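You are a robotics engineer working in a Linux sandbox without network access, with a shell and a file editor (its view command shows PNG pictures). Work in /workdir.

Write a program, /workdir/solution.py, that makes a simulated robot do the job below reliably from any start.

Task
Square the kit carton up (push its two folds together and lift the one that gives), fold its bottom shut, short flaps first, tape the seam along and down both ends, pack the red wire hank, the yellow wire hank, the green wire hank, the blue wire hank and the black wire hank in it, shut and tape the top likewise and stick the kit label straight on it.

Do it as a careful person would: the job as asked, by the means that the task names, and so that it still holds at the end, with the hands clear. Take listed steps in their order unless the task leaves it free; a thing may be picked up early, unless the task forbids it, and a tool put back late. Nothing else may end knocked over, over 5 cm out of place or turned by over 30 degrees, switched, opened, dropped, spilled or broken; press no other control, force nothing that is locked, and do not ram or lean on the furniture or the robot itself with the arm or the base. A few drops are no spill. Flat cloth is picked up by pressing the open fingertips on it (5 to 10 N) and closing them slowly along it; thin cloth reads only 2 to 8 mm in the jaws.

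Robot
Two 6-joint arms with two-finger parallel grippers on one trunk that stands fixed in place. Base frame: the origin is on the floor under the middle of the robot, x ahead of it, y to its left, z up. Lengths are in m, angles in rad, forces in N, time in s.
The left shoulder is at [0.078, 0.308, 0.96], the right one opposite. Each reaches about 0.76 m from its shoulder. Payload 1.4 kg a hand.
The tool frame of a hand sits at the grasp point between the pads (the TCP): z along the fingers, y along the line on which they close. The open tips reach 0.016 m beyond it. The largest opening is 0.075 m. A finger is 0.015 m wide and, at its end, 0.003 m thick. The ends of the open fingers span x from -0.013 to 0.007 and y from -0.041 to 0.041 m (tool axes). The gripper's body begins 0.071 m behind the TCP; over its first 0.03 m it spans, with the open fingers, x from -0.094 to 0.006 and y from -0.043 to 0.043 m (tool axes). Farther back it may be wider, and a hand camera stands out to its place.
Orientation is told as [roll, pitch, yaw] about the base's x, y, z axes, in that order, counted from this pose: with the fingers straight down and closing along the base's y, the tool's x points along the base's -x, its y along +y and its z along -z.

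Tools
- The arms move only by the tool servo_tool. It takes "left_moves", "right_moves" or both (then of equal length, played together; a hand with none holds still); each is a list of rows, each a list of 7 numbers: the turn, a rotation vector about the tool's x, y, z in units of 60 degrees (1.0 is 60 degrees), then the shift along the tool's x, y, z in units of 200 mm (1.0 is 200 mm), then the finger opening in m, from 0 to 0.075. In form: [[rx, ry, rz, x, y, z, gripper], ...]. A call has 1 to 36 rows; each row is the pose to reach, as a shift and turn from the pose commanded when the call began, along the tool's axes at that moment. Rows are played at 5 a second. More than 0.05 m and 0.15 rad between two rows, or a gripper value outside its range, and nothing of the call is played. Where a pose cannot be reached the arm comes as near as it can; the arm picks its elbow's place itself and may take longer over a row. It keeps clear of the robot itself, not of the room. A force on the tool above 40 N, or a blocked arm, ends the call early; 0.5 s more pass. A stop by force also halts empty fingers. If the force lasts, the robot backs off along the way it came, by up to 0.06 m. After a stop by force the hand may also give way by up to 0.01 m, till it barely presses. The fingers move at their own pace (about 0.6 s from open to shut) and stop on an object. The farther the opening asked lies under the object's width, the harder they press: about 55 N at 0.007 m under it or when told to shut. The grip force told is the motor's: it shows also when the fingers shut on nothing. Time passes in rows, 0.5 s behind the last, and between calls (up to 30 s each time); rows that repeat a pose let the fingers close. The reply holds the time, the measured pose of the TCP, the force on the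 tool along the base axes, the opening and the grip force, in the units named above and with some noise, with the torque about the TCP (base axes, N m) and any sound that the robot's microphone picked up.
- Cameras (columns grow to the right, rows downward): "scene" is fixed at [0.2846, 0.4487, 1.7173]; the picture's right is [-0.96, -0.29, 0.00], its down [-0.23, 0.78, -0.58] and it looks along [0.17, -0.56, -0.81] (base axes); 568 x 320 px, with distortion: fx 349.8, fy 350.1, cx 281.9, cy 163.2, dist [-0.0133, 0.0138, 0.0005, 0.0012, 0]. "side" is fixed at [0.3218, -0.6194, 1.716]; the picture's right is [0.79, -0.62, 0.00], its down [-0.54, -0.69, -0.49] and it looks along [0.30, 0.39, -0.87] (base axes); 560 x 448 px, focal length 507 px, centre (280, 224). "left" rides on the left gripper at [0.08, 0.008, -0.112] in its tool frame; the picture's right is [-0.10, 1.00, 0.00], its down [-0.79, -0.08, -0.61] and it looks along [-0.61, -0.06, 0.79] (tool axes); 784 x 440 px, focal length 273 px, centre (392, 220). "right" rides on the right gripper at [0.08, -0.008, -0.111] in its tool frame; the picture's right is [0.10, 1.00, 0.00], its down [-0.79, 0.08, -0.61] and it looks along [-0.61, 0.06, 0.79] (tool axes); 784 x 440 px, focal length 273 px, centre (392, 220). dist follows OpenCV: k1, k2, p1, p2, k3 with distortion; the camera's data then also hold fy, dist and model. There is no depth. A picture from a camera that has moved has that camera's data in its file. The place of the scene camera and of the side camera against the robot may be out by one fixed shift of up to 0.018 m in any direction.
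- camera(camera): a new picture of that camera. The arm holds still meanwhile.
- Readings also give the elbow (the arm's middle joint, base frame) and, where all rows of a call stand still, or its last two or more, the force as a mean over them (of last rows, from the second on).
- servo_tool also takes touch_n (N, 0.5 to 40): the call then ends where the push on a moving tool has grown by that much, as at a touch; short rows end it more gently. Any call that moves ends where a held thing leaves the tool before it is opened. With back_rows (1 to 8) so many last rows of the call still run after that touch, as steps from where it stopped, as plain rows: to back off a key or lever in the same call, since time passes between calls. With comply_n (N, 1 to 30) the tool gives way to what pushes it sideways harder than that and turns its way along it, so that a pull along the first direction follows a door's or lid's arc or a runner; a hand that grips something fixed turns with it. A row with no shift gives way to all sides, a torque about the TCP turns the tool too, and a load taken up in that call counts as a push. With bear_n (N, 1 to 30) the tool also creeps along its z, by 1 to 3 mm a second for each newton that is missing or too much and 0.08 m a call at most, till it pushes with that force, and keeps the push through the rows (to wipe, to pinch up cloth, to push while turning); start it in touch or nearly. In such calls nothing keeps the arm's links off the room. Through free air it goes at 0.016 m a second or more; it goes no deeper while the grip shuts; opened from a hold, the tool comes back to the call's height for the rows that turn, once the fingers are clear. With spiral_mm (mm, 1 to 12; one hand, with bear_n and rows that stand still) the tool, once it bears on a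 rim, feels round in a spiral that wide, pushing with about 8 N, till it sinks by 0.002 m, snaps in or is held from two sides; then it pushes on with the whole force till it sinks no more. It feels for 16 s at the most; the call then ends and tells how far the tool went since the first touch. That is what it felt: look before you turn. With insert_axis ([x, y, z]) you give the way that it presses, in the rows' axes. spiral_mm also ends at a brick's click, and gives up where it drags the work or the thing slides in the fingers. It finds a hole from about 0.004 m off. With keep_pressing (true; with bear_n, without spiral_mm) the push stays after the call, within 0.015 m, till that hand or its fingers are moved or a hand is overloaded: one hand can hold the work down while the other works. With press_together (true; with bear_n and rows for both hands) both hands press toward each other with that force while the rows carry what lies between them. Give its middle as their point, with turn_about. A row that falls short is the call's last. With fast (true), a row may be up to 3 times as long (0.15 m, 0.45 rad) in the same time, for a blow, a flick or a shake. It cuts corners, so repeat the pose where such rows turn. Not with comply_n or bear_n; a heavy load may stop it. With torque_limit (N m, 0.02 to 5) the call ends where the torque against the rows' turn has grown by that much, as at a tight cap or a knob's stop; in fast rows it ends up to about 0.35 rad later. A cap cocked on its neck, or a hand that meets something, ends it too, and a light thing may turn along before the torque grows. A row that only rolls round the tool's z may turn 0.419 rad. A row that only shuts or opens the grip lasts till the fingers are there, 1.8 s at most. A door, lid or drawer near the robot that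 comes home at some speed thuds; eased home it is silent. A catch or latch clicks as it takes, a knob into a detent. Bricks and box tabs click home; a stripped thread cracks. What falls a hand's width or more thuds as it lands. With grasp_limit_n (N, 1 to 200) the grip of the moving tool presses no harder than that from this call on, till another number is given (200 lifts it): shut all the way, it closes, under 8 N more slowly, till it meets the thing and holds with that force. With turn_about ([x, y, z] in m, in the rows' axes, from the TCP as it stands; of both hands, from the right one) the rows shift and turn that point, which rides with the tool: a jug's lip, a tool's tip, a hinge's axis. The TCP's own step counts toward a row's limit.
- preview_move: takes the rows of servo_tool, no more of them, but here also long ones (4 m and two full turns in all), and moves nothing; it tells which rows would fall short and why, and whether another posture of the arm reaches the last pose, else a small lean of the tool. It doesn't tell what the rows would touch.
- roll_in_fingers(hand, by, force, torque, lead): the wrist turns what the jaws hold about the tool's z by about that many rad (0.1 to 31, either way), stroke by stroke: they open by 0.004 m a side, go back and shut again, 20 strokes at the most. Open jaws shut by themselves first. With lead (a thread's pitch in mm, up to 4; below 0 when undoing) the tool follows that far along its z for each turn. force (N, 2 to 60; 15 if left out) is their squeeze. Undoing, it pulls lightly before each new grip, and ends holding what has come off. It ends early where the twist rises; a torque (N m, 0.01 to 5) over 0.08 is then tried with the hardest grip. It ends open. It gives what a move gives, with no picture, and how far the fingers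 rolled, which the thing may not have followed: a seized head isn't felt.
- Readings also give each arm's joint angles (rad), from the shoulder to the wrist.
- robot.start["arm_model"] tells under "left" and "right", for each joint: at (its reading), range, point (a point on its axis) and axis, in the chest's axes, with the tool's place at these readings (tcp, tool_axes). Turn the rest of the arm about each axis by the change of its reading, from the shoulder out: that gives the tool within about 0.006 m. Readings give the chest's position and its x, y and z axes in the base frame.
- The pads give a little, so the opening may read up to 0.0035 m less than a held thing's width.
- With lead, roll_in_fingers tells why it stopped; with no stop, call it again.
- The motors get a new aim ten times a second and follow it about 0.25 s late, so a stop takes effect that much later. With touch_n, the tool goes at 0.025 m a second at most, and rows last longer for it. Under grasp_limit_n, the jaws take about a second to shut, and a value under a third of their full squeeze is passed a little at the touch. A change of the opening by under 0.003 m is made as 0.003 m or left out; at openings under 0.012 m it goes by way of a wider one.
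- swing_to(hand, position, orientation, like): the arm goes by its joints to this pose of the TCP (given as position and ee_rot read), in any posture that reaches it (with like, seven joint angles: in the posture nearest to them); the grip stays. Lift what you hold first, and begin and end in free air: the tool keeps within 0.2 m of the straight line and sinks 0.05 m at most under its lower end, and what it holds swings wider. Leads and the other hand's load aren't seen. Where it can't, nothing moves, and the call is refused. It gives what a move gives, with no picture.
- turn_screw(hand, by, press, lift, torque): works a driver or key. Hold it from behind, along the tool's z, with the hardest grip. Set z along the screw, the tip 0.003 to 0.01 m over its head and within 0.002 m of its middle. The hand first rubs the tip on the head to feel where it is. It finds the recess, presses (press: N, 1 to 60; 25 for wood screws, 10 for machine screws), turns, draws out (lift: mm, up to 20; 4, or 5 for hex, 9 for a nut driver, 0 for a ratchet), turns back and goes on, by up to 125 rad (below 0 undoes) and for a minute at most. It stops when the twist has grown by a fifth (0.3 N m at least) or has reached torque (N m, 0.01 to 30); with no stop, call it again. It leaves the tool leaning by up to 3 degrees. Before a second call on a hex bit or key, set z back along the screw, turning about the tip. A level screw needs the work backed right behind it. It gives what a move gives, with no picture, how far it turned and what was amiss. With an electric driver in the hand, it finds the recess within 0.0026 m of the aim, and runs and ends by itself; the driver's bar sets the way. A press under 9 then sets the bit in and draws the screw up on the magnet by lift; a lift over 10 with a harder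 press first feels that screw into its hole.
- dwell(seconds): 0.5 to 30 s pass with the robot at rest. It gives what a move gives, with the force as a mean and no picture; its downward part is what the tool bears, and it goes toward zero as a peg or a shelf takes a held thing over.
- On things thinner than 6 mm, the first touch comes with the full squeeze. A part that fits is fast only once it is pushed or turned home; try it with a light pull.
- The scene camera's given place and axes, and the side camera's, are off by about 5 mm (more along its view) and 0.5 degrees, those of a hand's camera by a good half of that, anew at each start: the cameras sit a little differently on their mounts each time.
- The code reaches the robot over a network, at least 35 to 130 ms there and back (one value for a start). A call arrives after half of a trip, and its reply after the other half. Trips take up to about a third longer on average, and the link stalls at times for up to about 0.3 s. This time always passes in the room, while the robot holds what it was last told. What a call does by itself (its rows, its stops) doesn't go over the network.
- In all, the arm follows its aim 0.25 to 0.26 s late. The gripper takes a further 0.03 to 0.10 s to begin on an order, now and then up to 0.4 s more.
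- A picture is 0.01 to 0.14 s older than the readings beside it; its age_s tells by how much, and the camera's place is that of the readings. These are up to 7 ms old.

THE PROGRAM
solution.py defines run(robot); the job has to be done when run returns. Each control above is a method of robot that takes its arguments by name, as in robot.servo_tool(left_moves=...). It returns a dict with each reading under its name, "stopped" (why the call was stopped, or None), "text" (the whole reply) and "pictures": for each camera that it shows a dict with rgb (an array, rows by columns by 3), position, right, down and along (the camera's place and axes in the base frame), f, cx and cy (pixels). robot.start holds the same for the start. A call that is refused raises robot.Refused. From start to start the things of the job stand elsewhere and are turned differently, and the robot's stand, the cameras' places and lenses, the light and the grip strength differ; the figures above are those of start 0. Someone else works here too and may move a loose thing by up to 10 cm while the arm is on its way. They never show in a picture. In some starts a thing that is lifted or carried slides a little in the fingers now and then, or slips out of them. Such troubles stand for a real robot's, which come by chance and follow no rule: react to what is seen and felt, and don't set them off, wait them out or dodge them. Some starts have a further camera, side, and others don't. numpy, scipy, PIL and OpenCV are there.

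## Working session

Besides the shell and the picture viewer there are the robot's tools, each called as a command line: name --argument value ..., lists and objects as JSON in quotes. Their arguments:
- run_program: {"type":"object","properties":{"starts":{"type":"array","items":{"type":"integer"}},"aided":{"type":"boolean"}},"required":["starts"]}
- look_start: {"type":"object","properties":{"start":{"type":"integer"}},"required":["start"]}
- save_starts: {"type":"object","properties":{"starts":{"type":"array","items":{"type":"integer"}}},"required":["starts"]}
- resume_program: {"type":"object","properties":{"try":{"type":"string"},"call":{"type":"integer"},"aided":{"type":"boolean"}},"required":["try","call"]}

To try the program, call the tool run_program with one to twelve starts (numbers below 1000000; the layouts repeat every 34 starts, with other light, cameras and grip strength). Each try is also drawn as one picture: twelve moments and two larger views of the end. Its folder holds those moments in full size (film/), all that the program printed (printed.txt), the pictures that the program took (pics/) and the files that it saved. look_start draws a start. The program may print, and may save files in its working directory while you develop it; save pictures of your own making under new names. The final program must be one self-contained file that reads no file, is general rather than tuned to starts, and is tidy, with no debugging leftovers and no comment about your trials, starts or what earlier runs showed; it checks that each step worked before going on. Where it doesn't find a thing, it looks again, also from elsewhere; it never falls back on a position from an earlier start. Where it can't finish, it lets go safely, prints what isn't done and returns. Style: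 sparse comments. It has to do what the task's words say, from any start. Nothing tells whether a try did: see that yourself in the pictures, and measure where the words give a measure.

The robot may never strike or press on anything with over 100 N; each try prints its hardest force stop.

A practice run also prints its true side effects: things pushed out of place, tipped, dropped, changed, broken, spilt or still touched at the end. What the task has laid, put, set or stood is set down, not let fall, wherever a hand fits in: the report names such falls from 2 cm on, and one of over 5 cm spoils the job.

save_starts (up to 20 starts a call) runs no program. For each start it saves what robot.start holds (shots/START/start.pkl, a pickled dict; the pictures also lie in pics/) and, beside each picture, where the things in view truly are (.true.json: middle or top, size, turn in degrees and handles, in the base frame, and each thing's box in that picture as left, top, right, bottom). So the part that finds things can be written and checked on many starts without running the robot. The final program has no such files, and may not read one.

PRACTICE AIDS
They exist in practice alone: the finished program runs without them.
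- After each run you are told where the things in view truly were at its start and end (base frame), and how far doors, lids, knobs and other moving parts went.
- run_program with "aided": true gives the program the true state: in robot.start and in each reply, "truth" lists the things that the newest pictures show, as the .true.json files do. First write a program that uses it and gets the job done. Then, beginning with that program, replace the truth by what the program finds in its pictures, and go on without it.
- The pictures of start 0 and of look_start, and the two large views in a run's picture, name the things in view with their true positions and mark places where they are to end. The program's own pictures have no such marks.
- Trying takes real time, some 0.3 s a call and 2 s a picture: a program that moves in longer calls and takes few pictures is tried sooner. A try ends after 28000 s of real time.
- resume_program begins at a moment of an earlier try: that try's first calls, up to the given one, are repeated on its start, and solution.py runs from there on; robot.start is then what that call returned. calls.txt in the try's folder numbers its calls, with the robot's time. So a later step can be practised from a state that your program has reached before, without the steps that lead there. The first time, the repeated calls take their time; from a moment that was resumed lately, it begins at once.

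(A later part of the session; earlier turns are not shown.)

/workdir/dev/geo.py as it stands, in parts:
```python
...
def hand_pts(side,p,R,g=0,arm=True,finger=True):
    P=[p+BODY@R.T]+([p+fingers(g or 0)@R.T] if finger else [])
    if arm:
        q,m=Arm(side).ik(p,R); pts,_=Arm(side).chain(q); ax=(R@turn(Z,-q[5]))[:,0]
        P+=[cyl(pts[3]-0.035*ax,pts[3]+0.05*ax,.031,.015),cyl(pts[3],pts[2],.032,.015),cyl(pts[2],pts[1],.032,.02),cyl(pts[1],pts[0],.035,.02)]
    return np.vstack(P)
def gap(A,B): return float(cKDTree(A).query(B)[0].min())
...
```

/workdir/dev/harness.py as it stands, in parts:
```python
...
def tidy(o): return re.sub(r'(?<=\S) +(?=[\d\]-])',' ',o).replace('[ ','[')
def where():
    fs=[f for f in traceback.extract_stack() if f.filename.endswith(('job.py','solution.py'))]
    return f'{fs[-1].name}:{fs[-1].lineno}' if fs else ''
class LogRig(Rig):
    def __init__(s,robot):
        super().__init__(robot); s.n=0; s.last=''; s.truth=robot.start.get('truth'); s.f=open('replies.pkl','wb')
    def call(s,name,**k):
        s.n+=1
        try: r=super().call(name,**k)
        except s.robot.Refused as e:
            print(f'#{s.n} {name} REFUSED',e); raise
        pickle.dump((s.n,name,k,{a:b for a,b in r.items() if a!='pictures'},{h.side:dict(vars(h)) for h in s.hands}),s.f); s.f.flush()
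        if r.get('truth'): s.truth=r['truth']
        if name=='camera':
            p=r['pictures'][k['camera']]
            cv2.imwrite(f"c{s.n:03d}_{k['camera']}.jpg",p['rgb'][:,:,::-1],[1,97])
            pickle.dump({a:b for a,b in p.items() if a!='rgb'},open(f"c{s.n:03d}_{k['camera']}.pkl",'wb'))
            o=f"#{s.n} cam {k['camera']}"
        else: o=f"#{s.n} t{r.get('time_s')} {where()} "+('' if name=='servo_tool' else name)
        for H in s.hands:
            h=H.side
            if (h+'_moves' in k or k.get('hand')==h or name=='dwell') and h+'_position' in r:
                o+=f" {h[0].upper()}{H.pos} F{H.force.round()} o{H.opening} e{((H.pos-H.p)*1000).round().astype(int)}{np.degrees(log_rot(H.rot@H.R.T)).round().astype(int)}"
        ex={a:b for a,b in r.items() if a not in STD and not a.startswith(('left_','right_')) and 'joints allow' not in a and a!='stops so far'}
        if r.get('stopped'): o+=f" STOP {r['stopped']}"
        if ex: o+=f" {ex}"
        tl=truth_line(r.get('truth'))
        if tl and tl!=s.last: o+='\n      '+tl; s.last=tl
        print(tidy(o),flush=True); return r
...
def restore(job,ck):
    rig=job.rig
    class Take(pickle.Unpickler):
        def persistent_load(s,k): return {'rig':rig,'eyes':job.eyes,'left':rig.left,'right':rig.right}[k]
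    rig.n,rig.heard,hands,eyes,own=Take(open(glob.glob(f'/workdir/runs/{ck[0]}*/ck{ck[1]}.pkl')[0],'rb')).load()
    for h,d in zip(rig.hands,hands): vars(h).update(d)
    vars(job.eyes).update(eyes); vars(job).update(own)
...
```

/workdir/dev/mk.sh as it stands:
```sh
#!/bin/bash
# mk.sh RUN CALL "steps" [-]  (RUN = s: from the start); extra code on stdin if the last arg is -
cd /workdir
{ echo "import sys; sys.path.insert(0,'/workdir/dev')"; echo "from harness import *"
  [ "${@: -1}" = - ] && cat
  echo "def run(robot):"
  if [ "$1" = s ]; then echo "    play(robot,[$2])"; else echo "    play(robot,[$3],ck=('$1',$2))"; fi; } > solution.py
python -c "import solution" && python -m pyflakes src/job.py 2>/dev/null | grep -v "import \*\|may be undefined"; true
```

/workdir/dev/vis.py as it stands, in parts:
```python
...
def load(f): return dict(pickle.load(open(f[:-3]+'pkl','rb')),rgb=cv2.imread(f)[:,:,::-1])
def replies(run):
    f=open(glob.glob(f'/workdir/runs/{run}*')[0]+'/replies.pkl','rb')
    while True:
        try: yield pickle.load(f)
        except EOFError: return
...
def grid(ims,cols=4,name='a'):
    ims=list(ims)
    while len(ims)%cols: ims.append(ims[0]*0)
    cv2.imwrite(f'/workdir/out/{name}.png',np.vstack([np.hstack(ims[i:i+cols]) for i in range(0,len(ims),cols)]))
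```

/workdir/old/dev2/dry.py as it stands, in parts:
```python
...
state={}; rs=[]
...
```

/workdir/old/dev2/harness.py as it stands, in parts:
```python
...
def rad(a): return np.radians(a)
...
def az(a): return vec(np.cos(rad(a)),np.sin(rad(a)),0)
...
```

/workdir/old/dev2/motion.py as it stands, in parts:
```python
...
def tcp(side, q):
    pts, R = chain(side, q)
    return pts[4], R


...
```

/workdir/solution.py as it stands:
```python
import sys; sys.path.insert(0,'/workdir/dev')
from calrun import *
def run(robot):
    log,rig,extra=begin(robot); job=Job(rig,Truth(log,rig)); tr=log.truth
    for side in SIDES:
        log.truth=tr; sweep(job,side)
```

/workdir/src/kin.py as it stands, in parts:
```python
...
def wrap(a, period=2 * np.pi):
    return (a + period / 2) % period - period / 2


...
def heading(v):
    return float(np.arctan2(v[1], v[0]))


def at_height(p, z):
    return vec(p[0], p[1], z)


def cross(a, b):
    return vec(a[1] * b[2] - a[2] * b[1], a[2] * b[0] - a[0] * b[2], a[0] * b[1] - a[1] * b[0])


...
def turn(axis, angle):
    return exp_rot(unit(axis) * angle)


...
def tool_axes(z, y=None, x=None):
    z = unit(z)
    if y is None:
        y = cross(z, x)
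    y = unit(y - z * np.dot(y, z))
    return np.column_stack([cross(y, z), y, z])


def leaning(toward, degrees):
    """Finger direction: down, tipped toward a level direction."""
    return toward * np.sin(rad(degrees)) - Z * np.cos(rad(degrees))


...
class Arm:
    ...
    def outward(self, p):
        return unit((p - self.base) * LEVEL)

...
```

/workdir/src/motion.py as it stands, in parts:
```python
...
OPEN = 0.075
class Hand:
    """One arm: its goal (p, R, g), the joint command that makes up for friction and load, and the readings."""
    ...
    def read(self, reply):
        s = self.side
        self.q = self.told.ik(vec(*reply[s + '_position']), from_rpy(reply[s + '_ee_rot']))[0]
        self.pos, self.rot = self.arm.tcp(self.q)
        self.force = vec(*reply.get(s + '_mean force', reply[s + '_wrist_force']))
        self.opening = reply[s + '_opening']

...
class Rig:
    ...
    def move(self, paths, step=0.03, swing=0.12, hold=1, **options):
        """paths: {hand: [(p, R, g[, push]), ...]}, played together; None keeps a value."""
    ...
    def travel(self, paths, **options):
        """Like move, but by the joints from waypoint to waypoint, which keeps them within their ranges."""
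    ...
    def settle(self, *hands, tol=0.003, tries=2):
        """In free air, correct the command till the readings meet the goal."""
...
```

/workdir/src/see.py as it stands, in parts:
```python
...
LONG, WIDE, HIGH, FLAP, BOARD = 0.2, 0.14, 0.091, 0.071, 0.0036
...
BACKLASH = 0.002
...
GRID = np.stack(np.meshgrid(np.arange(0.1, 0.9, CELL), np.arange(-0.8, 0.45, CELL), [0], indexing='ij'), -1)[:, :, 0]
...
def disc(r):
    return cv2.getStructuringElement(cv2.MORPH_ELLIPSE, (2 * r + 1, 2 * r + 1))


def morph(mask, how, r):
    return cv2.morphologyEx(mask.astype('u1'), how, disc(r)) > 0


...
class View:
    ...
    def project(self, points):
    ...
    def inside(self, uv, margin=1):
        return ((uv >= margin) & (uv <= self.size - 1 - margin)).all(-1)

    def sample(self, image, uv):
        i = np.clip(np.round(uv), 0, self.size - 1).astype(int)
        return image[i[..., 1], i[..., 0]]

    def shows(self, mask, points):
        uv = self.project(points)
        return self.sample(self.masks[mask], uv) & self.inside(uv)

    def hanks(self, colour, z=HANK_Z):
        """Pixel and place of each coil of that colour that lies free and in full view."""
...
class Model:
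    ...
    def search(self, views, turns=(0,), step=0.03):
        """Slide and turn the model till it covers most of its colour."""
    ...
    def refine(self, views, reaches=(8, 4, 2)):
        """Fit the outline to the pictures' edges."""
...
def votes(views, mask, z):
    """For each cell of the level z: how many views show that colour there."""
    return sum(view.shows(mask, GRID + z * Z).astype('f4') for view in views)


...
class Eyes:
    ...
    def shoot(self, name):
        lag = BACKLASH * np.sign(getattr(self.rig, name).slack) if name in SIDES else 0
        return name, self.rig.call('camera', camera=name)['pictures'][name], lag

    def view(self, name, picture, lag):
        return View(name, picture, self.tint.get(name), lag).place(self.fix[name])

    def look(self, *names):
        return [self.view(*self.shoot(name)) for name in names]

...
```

```bash
cd /workdir; cat > src/job.py <<'E'
from see import *

TIP = vec(-0.003, 0, 0.016)
SURVEY = {'left': [(-0.5, 0.5, 1.1, 1.3, 0.1, -0.7), (0, 0.4, 1.6, 1.3, 0.7, 0.3), (-0.8, -0.2, 2.1, 0.5, -0.3, 0.8),
                   (-0.3, 0.6, 1.2, 1.2, 0.4, 1.5), (-0.8, 0.1, 1.8, 1.2, -0.4, 1.7)],
          'right': [(0.3, 0.6, 1.2, 1.3, -0.1, 0.2), (0.4, 0.1, 1.9, 1.1, 0.2, 1), (-0.4, -0.1, 2, 1.4, -0.8, 1.9),
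                    (0.2, 0.5, 1.6, 1.2, -0.9, -0.1), (0.5, 0, 1.9, 0.4, 0.4, -1.1)]}


def tip(p, R, g=None, push=None, finger=0):
    """Waypoint with the fingertips' middle at p, or the tip of the finger on that side of the tool's y."""
    return p - R @ (TIP + finger * (g or 0) / 2 * Y), R, g, push


def tip_of(hand, finger=0):
    return hand.pos + hand.rot @ (TIP + finger * hand.opening / 2 * Y)


class Job:
    def __init__(self, rig):
        self.rig, self.eyes = rig, Eyes(rig)
        self.left, self.right = self.hands = rig.hands

    def home(self, hand):
        return vec(0.3, 0.3 * hand.sign, 1.0), DOWN, None

    def survey(self):
        rig, eyes = self.rig, self.eyes
        shots = [(name, picture, 0) for name, picture in rig.robot.start['pictures'].items()]
        for k in range(5):
            rig.travel({h: [(*h.arm.tcp(vec(*SURVEY[h.side][k])), 0)] for h in self.hands}, hold=2)
            shots += [eyes.shoot(side) for side in SIDES]
        rig.travel({h: [self.home(h)] for h in self.hands})
        shots += [eyes.shoot(name) for name in eyes.fixed]
        print('survey', eyes.survey(shots))

    def land(self, goals):
        """Lower the fingertips till they bear on what lies at about these points."""
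        self.rig.move({h: [tip(p + 0.02 * Z, R, g)] for h, (p, R, g) in goals.items()})
        depth = {h: 0.002 for h in goals}
        while depth:
            self.rig.move({h: [tip(goals[h][0] - d * Z, *goals[h][1:])] for h, d in depth.items()}, step=0.004)
            depth = {h: d + 0.005 for h, d in depth.items() if h.pos[2] - h.p[2] < 0.006 and d < 0.014}

    def drag(self, start, end, angle, lean=40, force=9):
        """Press the open fingertips on the flat carton and draw it along."""
        rig, hand = self.rig, self.right
        middle = heading(hand.arm.outward((start + end) / 2))

        def pose(t, up=0.0, push=None):
            toward = az(middle + angle * (t - 0.5))
            return tip(at_height(start + (end - start) * t, TABLE + 2 * BOARD + up), tool_axes(leaning(toward, lean), x=-toward), OPEN, push)
        rig.travel({hand: [pose(0, 0.1)]})
        rig.move({hand: [pose(0, 0.02)]})
        rig.settle(hand)
        rig.move({hand: [pose(0), pose(0, 0, -force * Z)]}, step=0.005)
        rig.move({hand: [pose(t, 0, -force * Z) for t in np.linspace(0.125, 1, 8)]}, step=0.015, swing=0.08)
        rig.move({hand: [pose(1), pose(1, 0.02), pose(1, 0.12)]})
E
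cat >> dev/harness.py <<'E'
def report(job):
    E=job.eyes; th=job.rig.seen; o=''
    HK=[vec(*t['centre']) for t in th if 'hank' in t['name']]
    if HK: o+='hk '+' '.join(f"{c[:3]}{min(((p-h)[:2]*1000 for h in HK),key=norm).round().astype(int)}" for c,p in E.hanks.items())
    for t in th:
        a=rad(t.get('yaw',0)); u=az(a)
        if t['name']=='kit carton' and E.carton.rest=='lying': m,p=E.carton,vec(*t['centre'])+.0715*u
        elif 'gun' in t['name']: m,p=E.gun,vec(*t['centre'])+.0345*u+.008*cross(Z,u)
        elif t['name']=='kit label': m,p,a=E.label,vec(*t['centre']),a+np.pi/2
        else: continue
        o+=f" {type(m).__name__}{(((m.state[:3]-p)@turn(Z,a))[:2]*1000).round().astype(int)}{np.degrees(wrap(m.state[2]-a)):.1f}"
    print(tidy(o))
E
python - <<'E'
s=open('/workdir/dev/harness.py').read()
s=s.replace("s.f=open('replies.pkl','wb')","s.f=open('replies.pkl','wb'); s.seen=list(s.truth or [])")
s=s.replace("if r.get('truth'): s.truth=r['truth']","if r.get('truth'):\n            s.truth=r['truth']; s.seen=[t for t in s.seen if t['name'] not in [u['name'] for u in s.truth]]+s.truth")
open('/workdir/dev/harness.py','w').write(s)
E
cd dev; cat > t21.py <<'E'
from geo import *
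low=9;far=0;gp=9
for s in range(34):
    st=pickle.load(open(f'/workdir/shots/{s}/start.pkl','rb')); H=[Hand(h,st) for h in SIDES]
    Q={h.side:[h.q,*map(np.array,SURVEY[h.side]),h.arm.ik(vec(.3,.3*h.sign,1),DOWN)[0]] for h in H}
    for k in range(6 if s==0 else 1):
        for t in np.linspace(0,1,7):
            P=[hand_pts(h.side,*h.arm.tcp(Q[h.side][k]*(1-t)+Q[h.side][k+1]*t),.075) for h in H]
            a,b,c=min(p[:,2].min() for p in P),max(p[:,0].max() for p in P),gap(*P); low,far,gp=min(low,a),max(far,b),min(gp,c)
print(low,far,gp)
E
python t21.py; cd ..; dev/mk.sh s "'survey',report,test" - <<'E'
def test(job):
    c=job.eyes.carton; a=np.clip(wrap(-np.pi/2-c.state[2]),-.8,.8); to=c.origin+vec(-.02,0,0) if abs(a)>.7 else vec(.45,-.24,0)
    print('from',c.state[:3],'to',to,a)
    job.drag(c.origin,to,a); v=job.eyes.look('right','scene')
    c.state[:3]=*to[:2],c.state[2]+a; c.search(v).refine(v); print('now',c.state[:3]); report(job)
E
```

```text
0.8889591574596387 0.5524346952987566 0.09796742626551116
```

run_program --starts '[5,14,0,1]' --aided true

```text
start 5: the program ran to its end; ended at 52 s after 27 calls; force stops 0; side effects: none; picture: runs/067_start5/film.png
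truly, at the start (base frame, m): kit carton middle [0.473, -0.216, 0.742], turned 4.0 degrees; wire hank middle [0.325, -0.068, 0.753], turned 101.0 degrees; kit carton inside top [0.476, -0.256, 0.813], turned 4.0 degrees; wire hank middle [0.473, 0.167, 0.753], turned -79.0 degrees; wire hank middle [0.382, 0.076, 0.753], turned -159.0 degrees; wire hank middle [0.496, -0.003, 0.753], turned -133.0 degrees; wire hank middle [0.333, 0.187, 0.753], turned 129.0 degrees; kit label middle [0.587, 0.063, 0.815], turned -98.0 degrees; kit carton left wall middle [0.443, -0.218, 0.748], turned to 2.0 degrees (shut 90.0, open 0.0); kit carton left top flap middle [0.438, -0.141, 0.748], turned to 0.0 degrees (shut 90.0, open 0.0); kit carton left bottom flap middle [0.448, -0.296, 0.748], turned to 0.0 degrees (shut 90.0, open 0.0); kit carton front top flap middle [0.468, -0.135, 0.742], turned to 0.0 degrees (shut 90.0, open 0.0); kit carton front bottom flap middle [0.478, -0.298, 0.742], turned to 0.0 degrees (shut 90.0, open 0.0); tote middle [0.468, 0.647, 0.782], turned -90.0 degrees; kit carton back wall middle [0.613, -0.208, 0.751], turned to 178.0 degrees (shut 90.0, open 0.0); kit carton back top flap middle [0.608, -0.126, 0.751], turned to 0.0 degrees (shut 90.0, open 0.0)
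truly, at the end (base frame, m): kit carton middle [0.464, -0.203, 0.742], turned -4.0 degrees; wire hank middle [0.325, -0.068, 0.753], turned 101.0 degrees; kit carton inside top [0.461, -0.243, 0.813], turned -4.0 degrees; wire hank middle [0.473, 0.167, 0.753], turned -79.0 degrees; wire hank middle [0.382, 0.076, 0.753], turned -159.0 degrees; wire hank middle [0.496, -0.003, 0.753], turned -133.0 degrees; wire hank middle [0.333, 0.187, 0.753], turned 129.0 degrees; kit label middle [0.587, 0.063, 0.815], turned -98.0 degrees; kit carton left wall middle [0.434, -0.201, 0.748], turned to 2.0 degrees (shut 90.0, open 0.0); kit carton back wall middle [0.603, -0.213, 0.751], turned to 178.0 degrees (shut 90.0, open 0.0); kit carton front bottom flap middle [0.458, -0.284, 0.742], turned to 0.1 degrees (shut 90.0, open 0.0); kit carton front top flap middle [0.469, -0.122, 0.742], turned to 0.1 degrees (shut 90.0, open 0.0); kit carton left bottom flap middle [0.428, -0.278, 0.748], turned to 0.0 degrees (shut 90.0, open 0.0); kit carton left top flap middle [0.439, -0.124, 0.748], turned to 0.0 degrees (shut 90.0, open 0.0); kit carton back bottom flap middle [0.598, -0.294, 0.751], turned to 0.0 degrees (shut 90.0, open 0.0); kit carton back top flap middle [0.609, -0.132, 0.751], turned to 0.0 degrees (shut 90.0, open 0.0)
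truly, parts that move: kit carton left wall turns from 90 (shut) to 0 (open) degrees: 2 at the start, 2 to 2 on the way, 2 at the end; kit carton left top flap turns from 90 (shut) to 0 (open) degrees: 0 at the start, 0 to 0 on the way, 0 at the end; kit carton left bottom flap turns from 90 (shut) to 0 (open) degrees: 0 at the start, 0 to 0 on the way, 0 at the end; kit carton front top flap turns from 90 (shut) to 0 (open) degrees: 0 at the start, 0 to 0.1 on the way, 0.1 at the end; kit carton front bottom flap turns from 90 (shut) to 0 (open) degrees: 0 at the start, 0 to 0.1 on the way, 0.1 at the end; kit carton back wall turns from 90 (shut) to 0 (open) degrees: 178 at the start, 178 to 178 on the way, 178 at the end; kit carton back top flap turns from 90 (shut) to 0 (open) degrees: 0 at the start, 0 to 0 on the way, 0 at the end; kit carton right top flap turns from 90 (shut) to 0 (open) degrees: -0 at the start, -0 to -0 on the way, -0 at the end

start 14: the program ran to its end; ended at 52 s after 27 calls; force stops 0; side effects: none; picture: runs/067_start14/film.png
truly, at the start (base frame, m): kit carton middle [0.451, -0.356, 0.742], turned -129.0 degrees; wire hank middle [0.446, -0.122, 0.753], turned -72.0 degrees; kit carton inside top [0.42, -0.332, 0.813], turned -129.0 degrees; wire hank middle [0.479, 0.029, 0.753], turned 24.0 degrees; wire hank middle [0.481, 0.12, 0.753], turned 78.0 degrees; wire hank middle [0.348, 0.091, 0.753], turned -44.0 degrees; wire hank middle [0.301, -0.005, 0.753], turned -103.0 degrees; kit label middle [0.595, 0.06, 0.815], turned -81.0 degrees; kit carton left bottom flap middle [0.41, -0.285, 0.748], turned to 0.0 degrees (shut 90.0, open 0.0); kit carton front bottom flap middle [0.388, -0.306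, 0.742], turned to 0.0 degrees (shut 90.0, open 0.0); kit carton left wall middle [0.47, -0.333, 0.748], turned to 2.0 degrees (shut 90.0, open 0.0); kit carton back bottom flap middle [0.301, -0.415, 0.751], turned to 0.0 degrees (shut 90.0, open 0.0); kit carton right bottom flap middle [0.285, -0.441, 0.744], turned to -0.0 degrees (shut 90.0, open 0.0); kit carton back wall middle [0.364, -0.466, 0.751], turned to 178.0 degrees (shut 90.0, open 0.0); tote middle [0.468, 0.597, 0.782], turned -90.0 degrees; kit carton left top flap middle [0.531, -0.381, 0.748], turned to 0.0 degrees (shut 90.0, open 0.0)
truly, at the end (base frame, m): kit carton middle [0.487, -0.188, 0.742], turned -118.0 degrees; wire hank middle [0.461, -0.038, 0.753], turned -115.0 degrees; kit carton inside top [0.452, -0.169, 0.813], turned -118.0 degrees; wire hank middle [0.479, 0.029, 0.753], turned 24.0 degrees; wire hank middle [0.481, 0.12, 0.753], turned 78.0 degrees; wire hank middle [0.348, 0.091, 0.753], turned -44.0 degrees; wire hank middle [0.301, -0.005, 0.753], turned -103.0 degrees; kit label middle [0.595, 0.06, 0.815], turned -81.0 degrees; kit carton back wall middle [0.421, -0.311, 0.751], turned to 178.0 degrees (shut 90.0, open 0.0); kit carton back bottom flap middle [0.349, -0.273, 0.751], turned to 0.0 degrees (shut 90.0, open 0.0); kit carton left wall middle [0.502, -0.162, 0.748], turned to 2.0 degrees (shut 90.0, open 0.0); kit carton front bottom flap middle [0.416, -0.15, 0.742], turned to 0.1 degrees (shut 90.0, open 0.0); kit carton right wall middle [0.406, -0.338, 0.744], turned to 2.0 degrees (shut 90.0, open 0.0); kit carton back top flap middle [0.492, -0.35, 0.751], turned to 0.0 degrees (shut 90.0, open 0.0); kit carton left bottom flap middle [0.434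, -0.125, 0.748], turned to 0.0 degrees (shut 90.0, open 0.0); kit carton right bottom flap middle [0.338, -0.301, 0.744], turned to -0.0 degrees (shut 90.0, open 0.0)
truly, parts that move: kit carton left bottom flap turns from 90 (shut) to 0 (open) degrees: 0 at the start, 0 to 0 on the way, 0 at the end; kit carton front bottom flap turns from 90 (shut) to 0 (open) degrees: 0 at the start, 0 to 0.1 on the way, 0.1 at the end; kit carton left wall turns from 90 (shut) to 0 (open) degrees: 2 at the start, 2 to 2 on the way, 2 at the end; kit carton back bottom flap turns from 90 (shut) to 0 (open) degrees: 0 at the start, 0 to 0 on the way, 0 at the end; kit carton right bottom flap turns from 90 (shut) to 0 (open) degrees: -0 at the start, -0 to -0 on the way, -0 at the end; kit carton back wall turns from 90 (shut) to 0 (open) degrees: 178 at the start, 178 to 178 on the way, 178 at the end; kit carton left top flap turns from 90 (shut) to 0 (open) degrees: 0 at the start, 0 to 0 on the way, 0 at the end; kit carton front top flap turns from 90 (shut) to 0 (open) degrees: 0 at the start, 0 to 0.1 on the way, 0.1 at the end

start 0: the program ran to its end; ended at 52 s after 27 calls; force stops 0; side effects: none; picture: runs/067_start0/film.png
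truly, at the start (base frame, m): kit carton middle [0.487, -0.304, 0.742], turned -66.0 degrees; wire hank middle [0.512, 0.037, 0.753], turned -13.0 degrees; kit carton inside top [0.451, -0.32, 0.813], turned -66.0 degrees; wire hank middle [0.521, 0.194, 0.753], turned -65.0 degrees; wire hank middle [0.437, 0.031, 0.753], turned -93.0 degrees; wire hank middle [0.429, -0.08, 0.753], turned 142.0 degrees; wire hank middle [0.656, 0.089, 0.753], turned 46.0 degrees; kit label middle [0.631, -0.057, 0.815], turned -72.0 degrees; kit carton left bottom flap middle [0.404, -0.309, 0.748], turned to 0.0 degrees (shut 90.0, open 0.0); kit carton front bottom flap middle [0.413, -0.338, 0.742], turned to 0.0 degrees (shut 90.0, open 0.0); kit carton left wall middle [0.474, -0.277, 0.748], turned to 2.0 degrees (shut 90.0, open 0.0); kit carton left top flap middle [0.545, -0.245, 0.748], turned to 0.0 degrees (shut 90.0, open 0.0); kit carton front top flap middle [0.561, -0.271, 0.742], turned to 0.0 degrees (shut 90.0, open 0.0); kit carton back bottom flap middle [0.47, -0.465, 0.751], turned to 0.0 degrees (shut 90.0, open 0.0); kit carton back wall middle [0.544, -0.432, 0.751], turned to 178.0 degrees (shut 90.0, open 0.0); tote middle [0.568, 0.547, 0.782], turned -90.0 degrees
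truly, at the end (base frame, m): kit carton middle [0.46, -0.177, 0.742], turned -80.0 degrees; wire hank middle [0.512, 0.037, 0.753], turned -13.0 degrees; kit carton inside top [0.421, -0.184, 0.813], turned -80.0 degrees; wire hank middle [0.521, 0.194, 0.753], turned -65.0 degrees; wire hank middle [0.437, 0.031, 0.753], turned -93.0 degrees; wire hank middle [0.425, -0.05, 0.753], turned 146.0 degrees; wire hank middle [0.656, 0.089, 0.753], turned 46.0 degrees; kit label middle [0.631, -0.057, 0.815], turned -72.0 degrees; kit carton back wall middle [0.485, -0.315, 0.751], turned to 178.0 degrees (shut 90.0, open 0.0); kit carton front bottom flap middle [0.38, -0.192, 0.742], turned to 0.1 degrees (shut 90.0, open 0.0); kit carton left wall middle [0.454, -0.147, 0.748], turned to 2.0 degrees (shut 90.0, open 0.0); kit carton back bottom flap middle [0.405, -0.329, 0.751], turned to 0.0 degrees (shut 90.0, open 0.0); kit carton left bottom flap middle [0.378, -0.161, 0.748], turned to 0.0 degrees (shut 90.0, open 0.0); kit carton front top flap middle [0.54, -0.162, 0.742], turned to 0.1 degrees (shut 90.0, open 0.0); kit carton back top flap middle [0.565, -0.3, 0.751], turned to 0.0 degrees (shut 90.0, open 0.0); kit carton left top flap middle [0.53, -0.133, 0.748], turned to 0.0 degrees (shut 90.0, open 0.0)
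truly, parts that move: kit carton left bottom flap turns from 90 (shut) to 0 (open) degrees: 0 at the start, 0 to 0 on the way, 0 at the end; kit carton front bottom flap turns from 90 (shut) to 0 (open) degrees: 0 at the start, 0 to 0.1 on the way, 0.1 at the end; kit carton left wall turns from 90 (shut) to 0 (open) degrees: 2 at the start, 2 to 2 on the way, 2 at the end; kit carton left top flap turns from 90 (shut) to 0 (open) degrees: 0 at the start, 0 to 0 on the way, 0 at the end; kit carton front top flap turns from 90 (shut) to 0 (open) degrees: 0 at the start, 0 to 0.1 on the way, 0.1 at the end; kit carton back bottom flap turns from 90 (shut) to 0 (open) degrees: 0 at the start, 0 to 0 on the way, 0 at the end; kit carton back wall turns from 90 (shut) to 0 (open) degrees: 178 at the start, 178 to 178 on the way, 178 at the end; kit carton back top flap turns from 90 (shut) to 0 (open) degrees: 0 at the start, 0 to 0 on the way, 0 at the end

start 1: the program ran to its end; ended at 50 s after 26 calls; force stops 0; side effects: none; picture: runs/067_start1/film.png
truly, at the start (base frame, m): wire hank middle [0.359, 0.211, 0.753], turned -12.0 degrees; kit carton inside top [0.506, -0.068, 0.813], turned -173.0 degrees; wire hank middle [0.456, 0.174, 0.753], turned 29.0 degrees; wire hank middle [0.366, 0.363, 0.753], turned 41.0 degrees; wire hank middle [0.465, 0.083, 0.753], turned -2.0 degrees; wire hank middle [0.455, 0.261, 0.753], turned 154.0 degrees; kit label middle [0.561, 0.173, 0.815], turned -90.0 degrees; kit carton right bottom flap middle [0.332, -0.052, 0.744], turned to -0.0 degrees (shut 90.0, open 0.0); kit carton back bottom flap middle [0.362, -0.044, 0.751], turned to 0.0 degrees (shut 90.0, open 0.0); kit carton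 right wall middle [0.342, -0.128, 0.744], turned to 2.0 degrees (shut 90.0, open 0.0); kit carton back wall middle [0.372, -0.125, 0.751], turned to 178.0 degrees (shut 90.0, open 0.0); kit carton right top flap middle [0.352, -0.205, 0.744], turned to -0.0 degrees (shut 90.0, open 0.0); kit carton back top flap middle [0.382, -0.205, 0.751], turned to 0.0 degrees (shut 90.0, open 0.0); label feeder middle [0.599, 0.173, 0.777], turned -90.0 degrees; kit carton front bottom flap middle [0.501, -0.026, 0.742], turned to 0.0 degrees (shut 90.0, open 0.0); kit carton left bottom flap middle [0.531, -0.026, 0.748], turned to 0.0 degrees (shut 90.0, open 0.0)
truly, at the end (base frame, m): wire hank middle [0.359, 0.211, 0.753], turned -12.0 degrees; kit carton inside top [0.475, -0.045, 0.813], turned -150.0 degrees; wire hank middle [0.456, 0.174, 0.753], turned 29.0 degrees; wire hank middle [0.366, 0.363, 0.753], turned 41.0 degrees; wire hank middle [0.465, 0.083, 0.753], turned -2.0 degrees; wire hank middle [0.455, 0.261, 0.753], turned 154.0 degrees; kit label middle [0.561, 0.173, 0.815], turned -90.0 degrees; kit carton back wall middle [0.373, -0.149, 0.751], turned to 178.0 degrees (shut 90.0, open 0.0); kit carton back bottom flap middle [0.333, -0.078, 0.751], turned to 0.0 degrees (shut 90.0, open 0.0); kit carton back top flap middle [0.414, -0.219, 0.751], turned to 0.0 degrees (shut 90.0, open 0.0); kit carton left wall middle [0.521, -0.064, 0.748], turned to 2.0 degrees (shut 90.0, open 0.0); kit carton front bottom flap middle [0.454, -0.008, 0.742], turned to 0.1 degrees (shut 90.0, open 0.0); kit carton front top flap middle [0.535, -0.15, 0.742], turned to 0.1 degrees (shut 90.0, open 0.0); kit carton left bottom flap middle [0.482, 0.003, 0.748],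 turned to 0.0 degrees (shut 90.0, open 0.0); kit carton left top flap middle [0.559, -0.131, 0.748], turned to 0.0 degrees (shut 90.0, open 0.0); red tape gun middle [0.462, -0.473, 0.769], turned 10.0 degrees
truly, parts that move: kit carton right bottom flap turns from 90 (shut) to 0 (open) degrees: -0 at the start, -0 to -0 on the way, -0 at the end; kit carton back bottom flap turns from 90 (shut) to 0 (open) degrees: 0 at the start, 0 to 0 on the way, 0 at the end; kit carton right wall turns from 90 (shut) to 0 (open) degrees: 2 at the start, 2 to 2 on the way, 2 at the end; kit carton back wall turns from 90 (shut) to 0 (open) degrees: 178 at the start, 178 to 178 on the way, 178 at the end; kit carton right top flap turns from 90 (shut) to 0 (open) degrees: -0 at the start, -0 to -0 on the way, -0 at the end; kit carton back top flap turns from 90 (shut) to 0 (open) degrees: 0 at the start, 0 to 0 on the way, 0 at the end; kit carton front bottom flap turns from 90 (shut) to 0 (open) degrees: 0 at the start, 0 to 0.1 on the way, 0.1 at the end; kit carton left bottom flap turns from 90 (shut) to 0 (open) degrees: 0 at the start, 0 to 0 on the way, 0 at the end
```

```bash
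cd /workdir; for s in 5 14 0 1; do grep -h "^survey\|^hk\|^from\|^now" runs/067_start$s/log.txt; done; sed -n '/== test/,$p' runs/067_start5/log.txt | cut -c1-150
```

```text
survey 0.7337929900289311
hk red[-1 -4] yel[-9 -1] gre[-11 -3] blu[4 -7] bla[-3 -4] Carton[-3 -4]-0.3 Label[-1 -1]0.3 Gun[0 -2]0.7
from [ 0.542 -0.215  0.065] to [ 0.522 -0.215  0.74 ] -0.8
now [ 0.53  -0.211 -0.073]
hk red[-1 -4] yel[-9 -1] gre[-11 -3] blu[4 -7] bla[-3 -4] Gun[0 -2]0.7 Carton[-5 -4]-0.2 Label[-1 -1]0.3
survey 0.7282431699511298
hk red[-7 0] yel[-2 -6] gre[-1 9] blu[0 7] bla[-5 2] Carton[3 -1]0.7 Label[-4 3]0.3
from [ 0.403 -0.413 -2.24 ] to [ 0.45 -0.24  0.  ] 0.6691407885712262
now [ 0.447 -0.254 -2.067]
hk red[-22 -84] yel[-2 -6] gre[-1 9] blu[0 7] bla[-5 2] Carton[6 -4]-0.4 Label[-4 3]0.3
survey 0.7421356829909864
hk red[-3 -4] yel[-9 -4] gre[-5 -10] blu[-7 -9] bla[-6 -4] Carton[1 -5]0.0 Label[-3 0]-1.3
from [ 0.512 -0.372 -1.152] to [ 0.45 -0.24  0.  ] -0.4190240578983304
now [ 0.468 -0.252 -1.395]
hk red[-3 -4] yel[-9 -4] gre[-5 -10] blu[-3 -39] bla[-6 -4] Carton[3 -5]0.1 Label[-3 0]-1.3
survey 0.7213197563986992
hk red[0 -1] yel[5 -6] gre[9 5] blu[1 8] bla[4 -1] Label[2 1]-0.3 Gun[2 1]0.7
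from [ 0.441 -0.117 -3.018] to [ 0.421 -0.117  0.74 ] 0.8
now [ 0.432 -0.116 -2.626]
hk red[0 -1] yel[5 -6] gre[9 5] blu[1 8] bla[4 -1] Label[2 1]-0.3 Gun[2 1]0.7
== test
from [ 0.542 -0.215  0.065] to [ 0.522 -0.215  0.74 ] -0.8
#19 t39.7 drag:53  R[0.528 -0.223 0.854] F[-0. -0. 4.] o0.075 e[-3 -1 -3][0 1 0]
#20 t41.1 drag:54  R[0.528 -0.222 0.772] F[1. -1. 3.] o0.075 e[-3 0 -5][0 1 0]
#21 t42.1 drag:55  R[0.53 -0.222 0.774] F[9. 0. -5.] o0.075 e[-1 0 -4][0 0 0]
#22 t43.1 drag:55  R[0.529 -0.222 0.775] F[9. -0. -4.] o0.075 e[-2 0 -3][0 0 0]
#23 t45.1 drag:56  R[0.533 -0.219 0.766] F[-4. -2. 18.] o0.075 e[2 3 8][1 -1 1]
      C[0.476, -0.214, 0.742] yaw3.0 tilt0 LW=2
#24 t49.2 drag:57  R[0.518 -0.212 0.766] F[-3. -4. 8.] o0.075 e[8 0 9][0 -2 1]
      C[0.464, -0.203, 0.742] yaw-4.0 tilt0 LW=2
#25 t51.4 drag:58  R[0.511 -0.214 0.88 ] F[-0. -2. -5.] o0.075 e[2 -1 2][0 -1 0]
#26 cam right
#27 cam scene
now [ 0.53  -0.211 -0.073]
hk red[-1 -4] yel[-9 -1] gre[-11 -3] blu[4 -7] bla[-3 -4] Gun[0 -2]0.7 Carton[-5 -4]-0.2 Label[-1 -1]0.3
CHECKPOINT 27
```

```bash
cd /workdir/dev; cat >> vis.py <<'E'
def survey_views(run):
    """eyes and views of a run's survey, from its first checkpoint"""
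    import harness,types
    d=glob.glob(f'/workdir/runs/{run}*')[0]; s=int(d.split('start')[-1])
    st=pickle.load(open(f'/workdir/shots/{s%34}/start.pkl','rb')); job=harness.Job(Rig(types.SimpleNamespace(start=st)))
    n=min(int(os.path.basename(f)[2:-4]) for f in glob.glob(d+'/ck*.pkl')); harness.restore(job,(run,n))
    rs={r[0]:r for r in replies(run)}; shots=[(k,p,0) for k,p in st['pictures'].items()] if s<34 else []
    for f in sorted(glob.glob(d+'/c[0-9]*.jpg')):
        k=int(os.path.basename(f)[1:4]); c=f.split('_')[-1][:-4]
        if k<=n: shots.append((c,load(f),BACKLASH*np.sign(rs[k][4][c]['slack']) if c in SIDES else 0))
    return job,shots,[job.eyes.view(*sh) for sh in shots]
def top(a): 
    a=np.asarray(a,'f4'); a=a if a.ndim==3 else np.dstack([a]*3)
    return cv2.resize(np.clip(a[::-1,::-1]*255,0,255).astype('u1'),None,fx=1.5,fy=1.5,interpolation=0)
E
cat > t22.py <<'E'
from vis import *
ims=[]
for s in(5,14,0,1):
    job,shots,V=survey_views(f'067_start{s}')
    P=GRID+TABLE*Z; n=sum(v.inside(v.project(P))&(v.depth(P)>.05) for v in V)+1e-3
    b=votes(V,'bare',TABLE); w=votes(V,'white',TABLE)
    rgb=np.stack([np.where((v.inside(v.project(P))&(v.depth(P)>.05))[...,None],v.sample(sh[1]['rgb'][...,::-1],v.project(P))/v.tint[2]*.7,np.nan) for v,sh in zip(V,shots)])
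    ims+=[top(np.nan_to_num(np.nanmedian(rgb,0))),top(b/n),top(np.minimum(b,3)/3),top(n/14)]
grid(ims)
E
python t22.py 2>&1 | grep -v Warn
```

```text
(no output)
```

View /workdir/out/a.png

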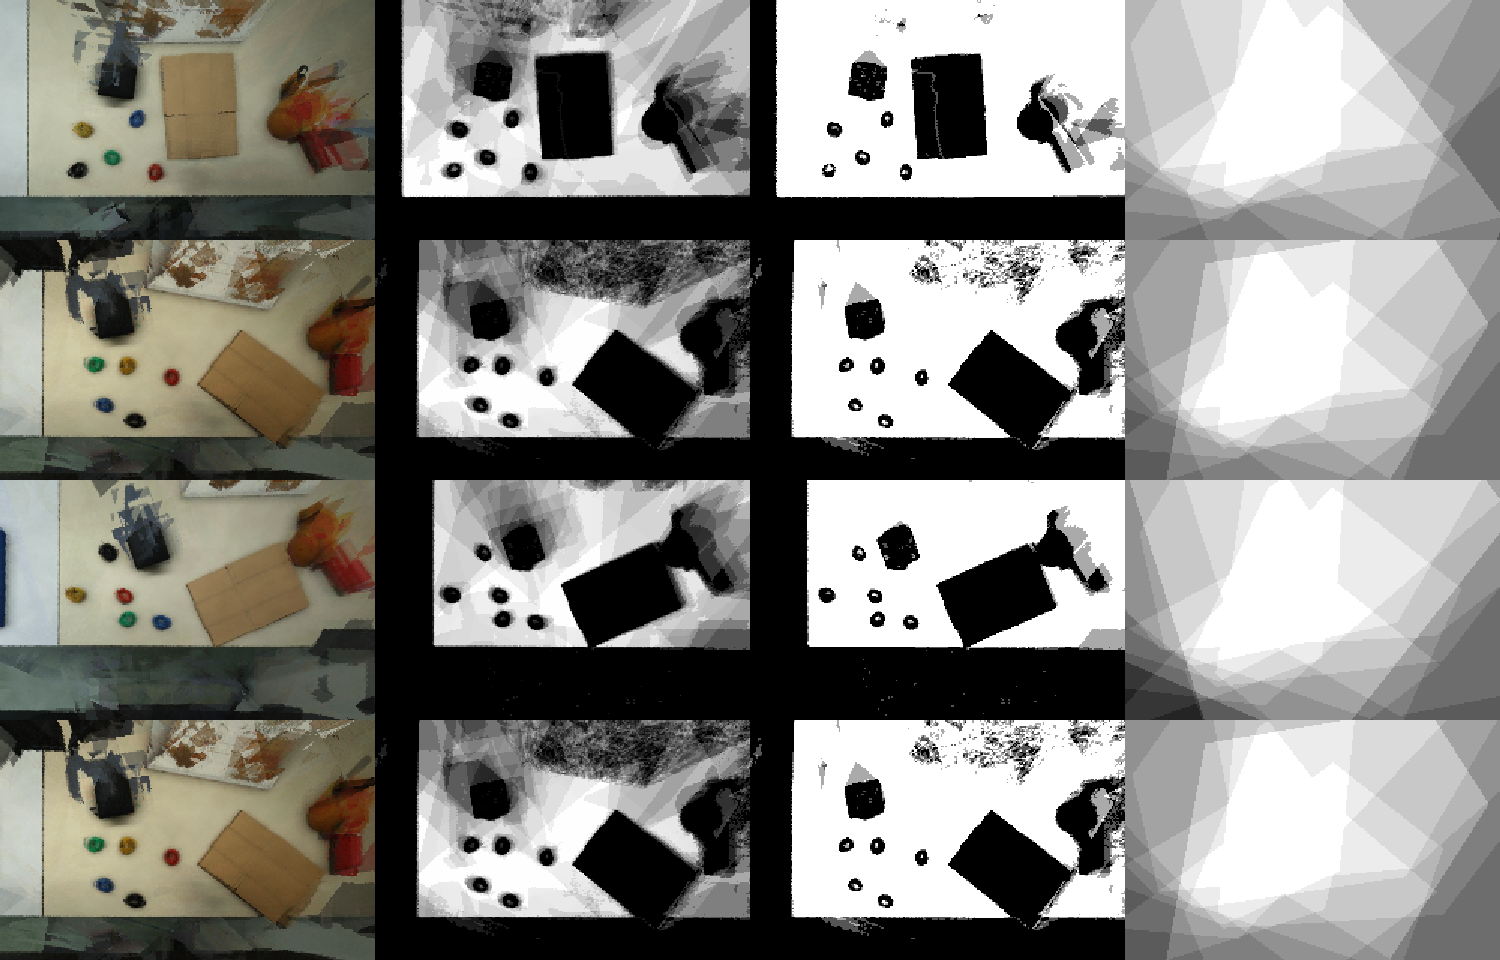

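```bash
cd /workdir/dev; sed -i "s|d=glob.glob(f'/workdir/runs/{run}\*')\[0\]|d=sorted(glob.glob(f'/workdir/runs/{run}*'))[0]|; s|f=open(glob.glob(f'/workdir/runs/{run}\*')\[0\]+|f=open(sorted(glob.glob(f'/workdir/runs/{run}*'))[0]+|" vis.py; sed -i "s|glob.glob(f'/workdir/runs/{ck\[0\]}\*/ck{ck\[1\]}.pkl')\[0\]|sorted(glob.glob(f'/workdir/runs/{ck[0]}*/ck{ck[1]}.pkl'))[0]|" harness.py
cat > t22.py <<'E'
from vis import *
ims=[]
for s in(5,14,0,1):
    job,shots,V=survey_views(f'067_start{s}')
    P=GRID+TABLE*Z
    def plain(v,r):
        b=v.sample(v.bright,v.project(P)); k=disc(r)
        return morph(v.shows('bare',P),cv2.MORPH_ERODE,r)&(cv2.erode(b,k)>.86*cv2.dilate(b,k))
    ims+=[top(np.minimum(sum(plain(v,r).astype(int) for v in V),5)/5) for r in(1,2,3,5)]
grid(ims)
E
python t22.py 2>&1 | grep -v Warn
```

```text
(no output)
```

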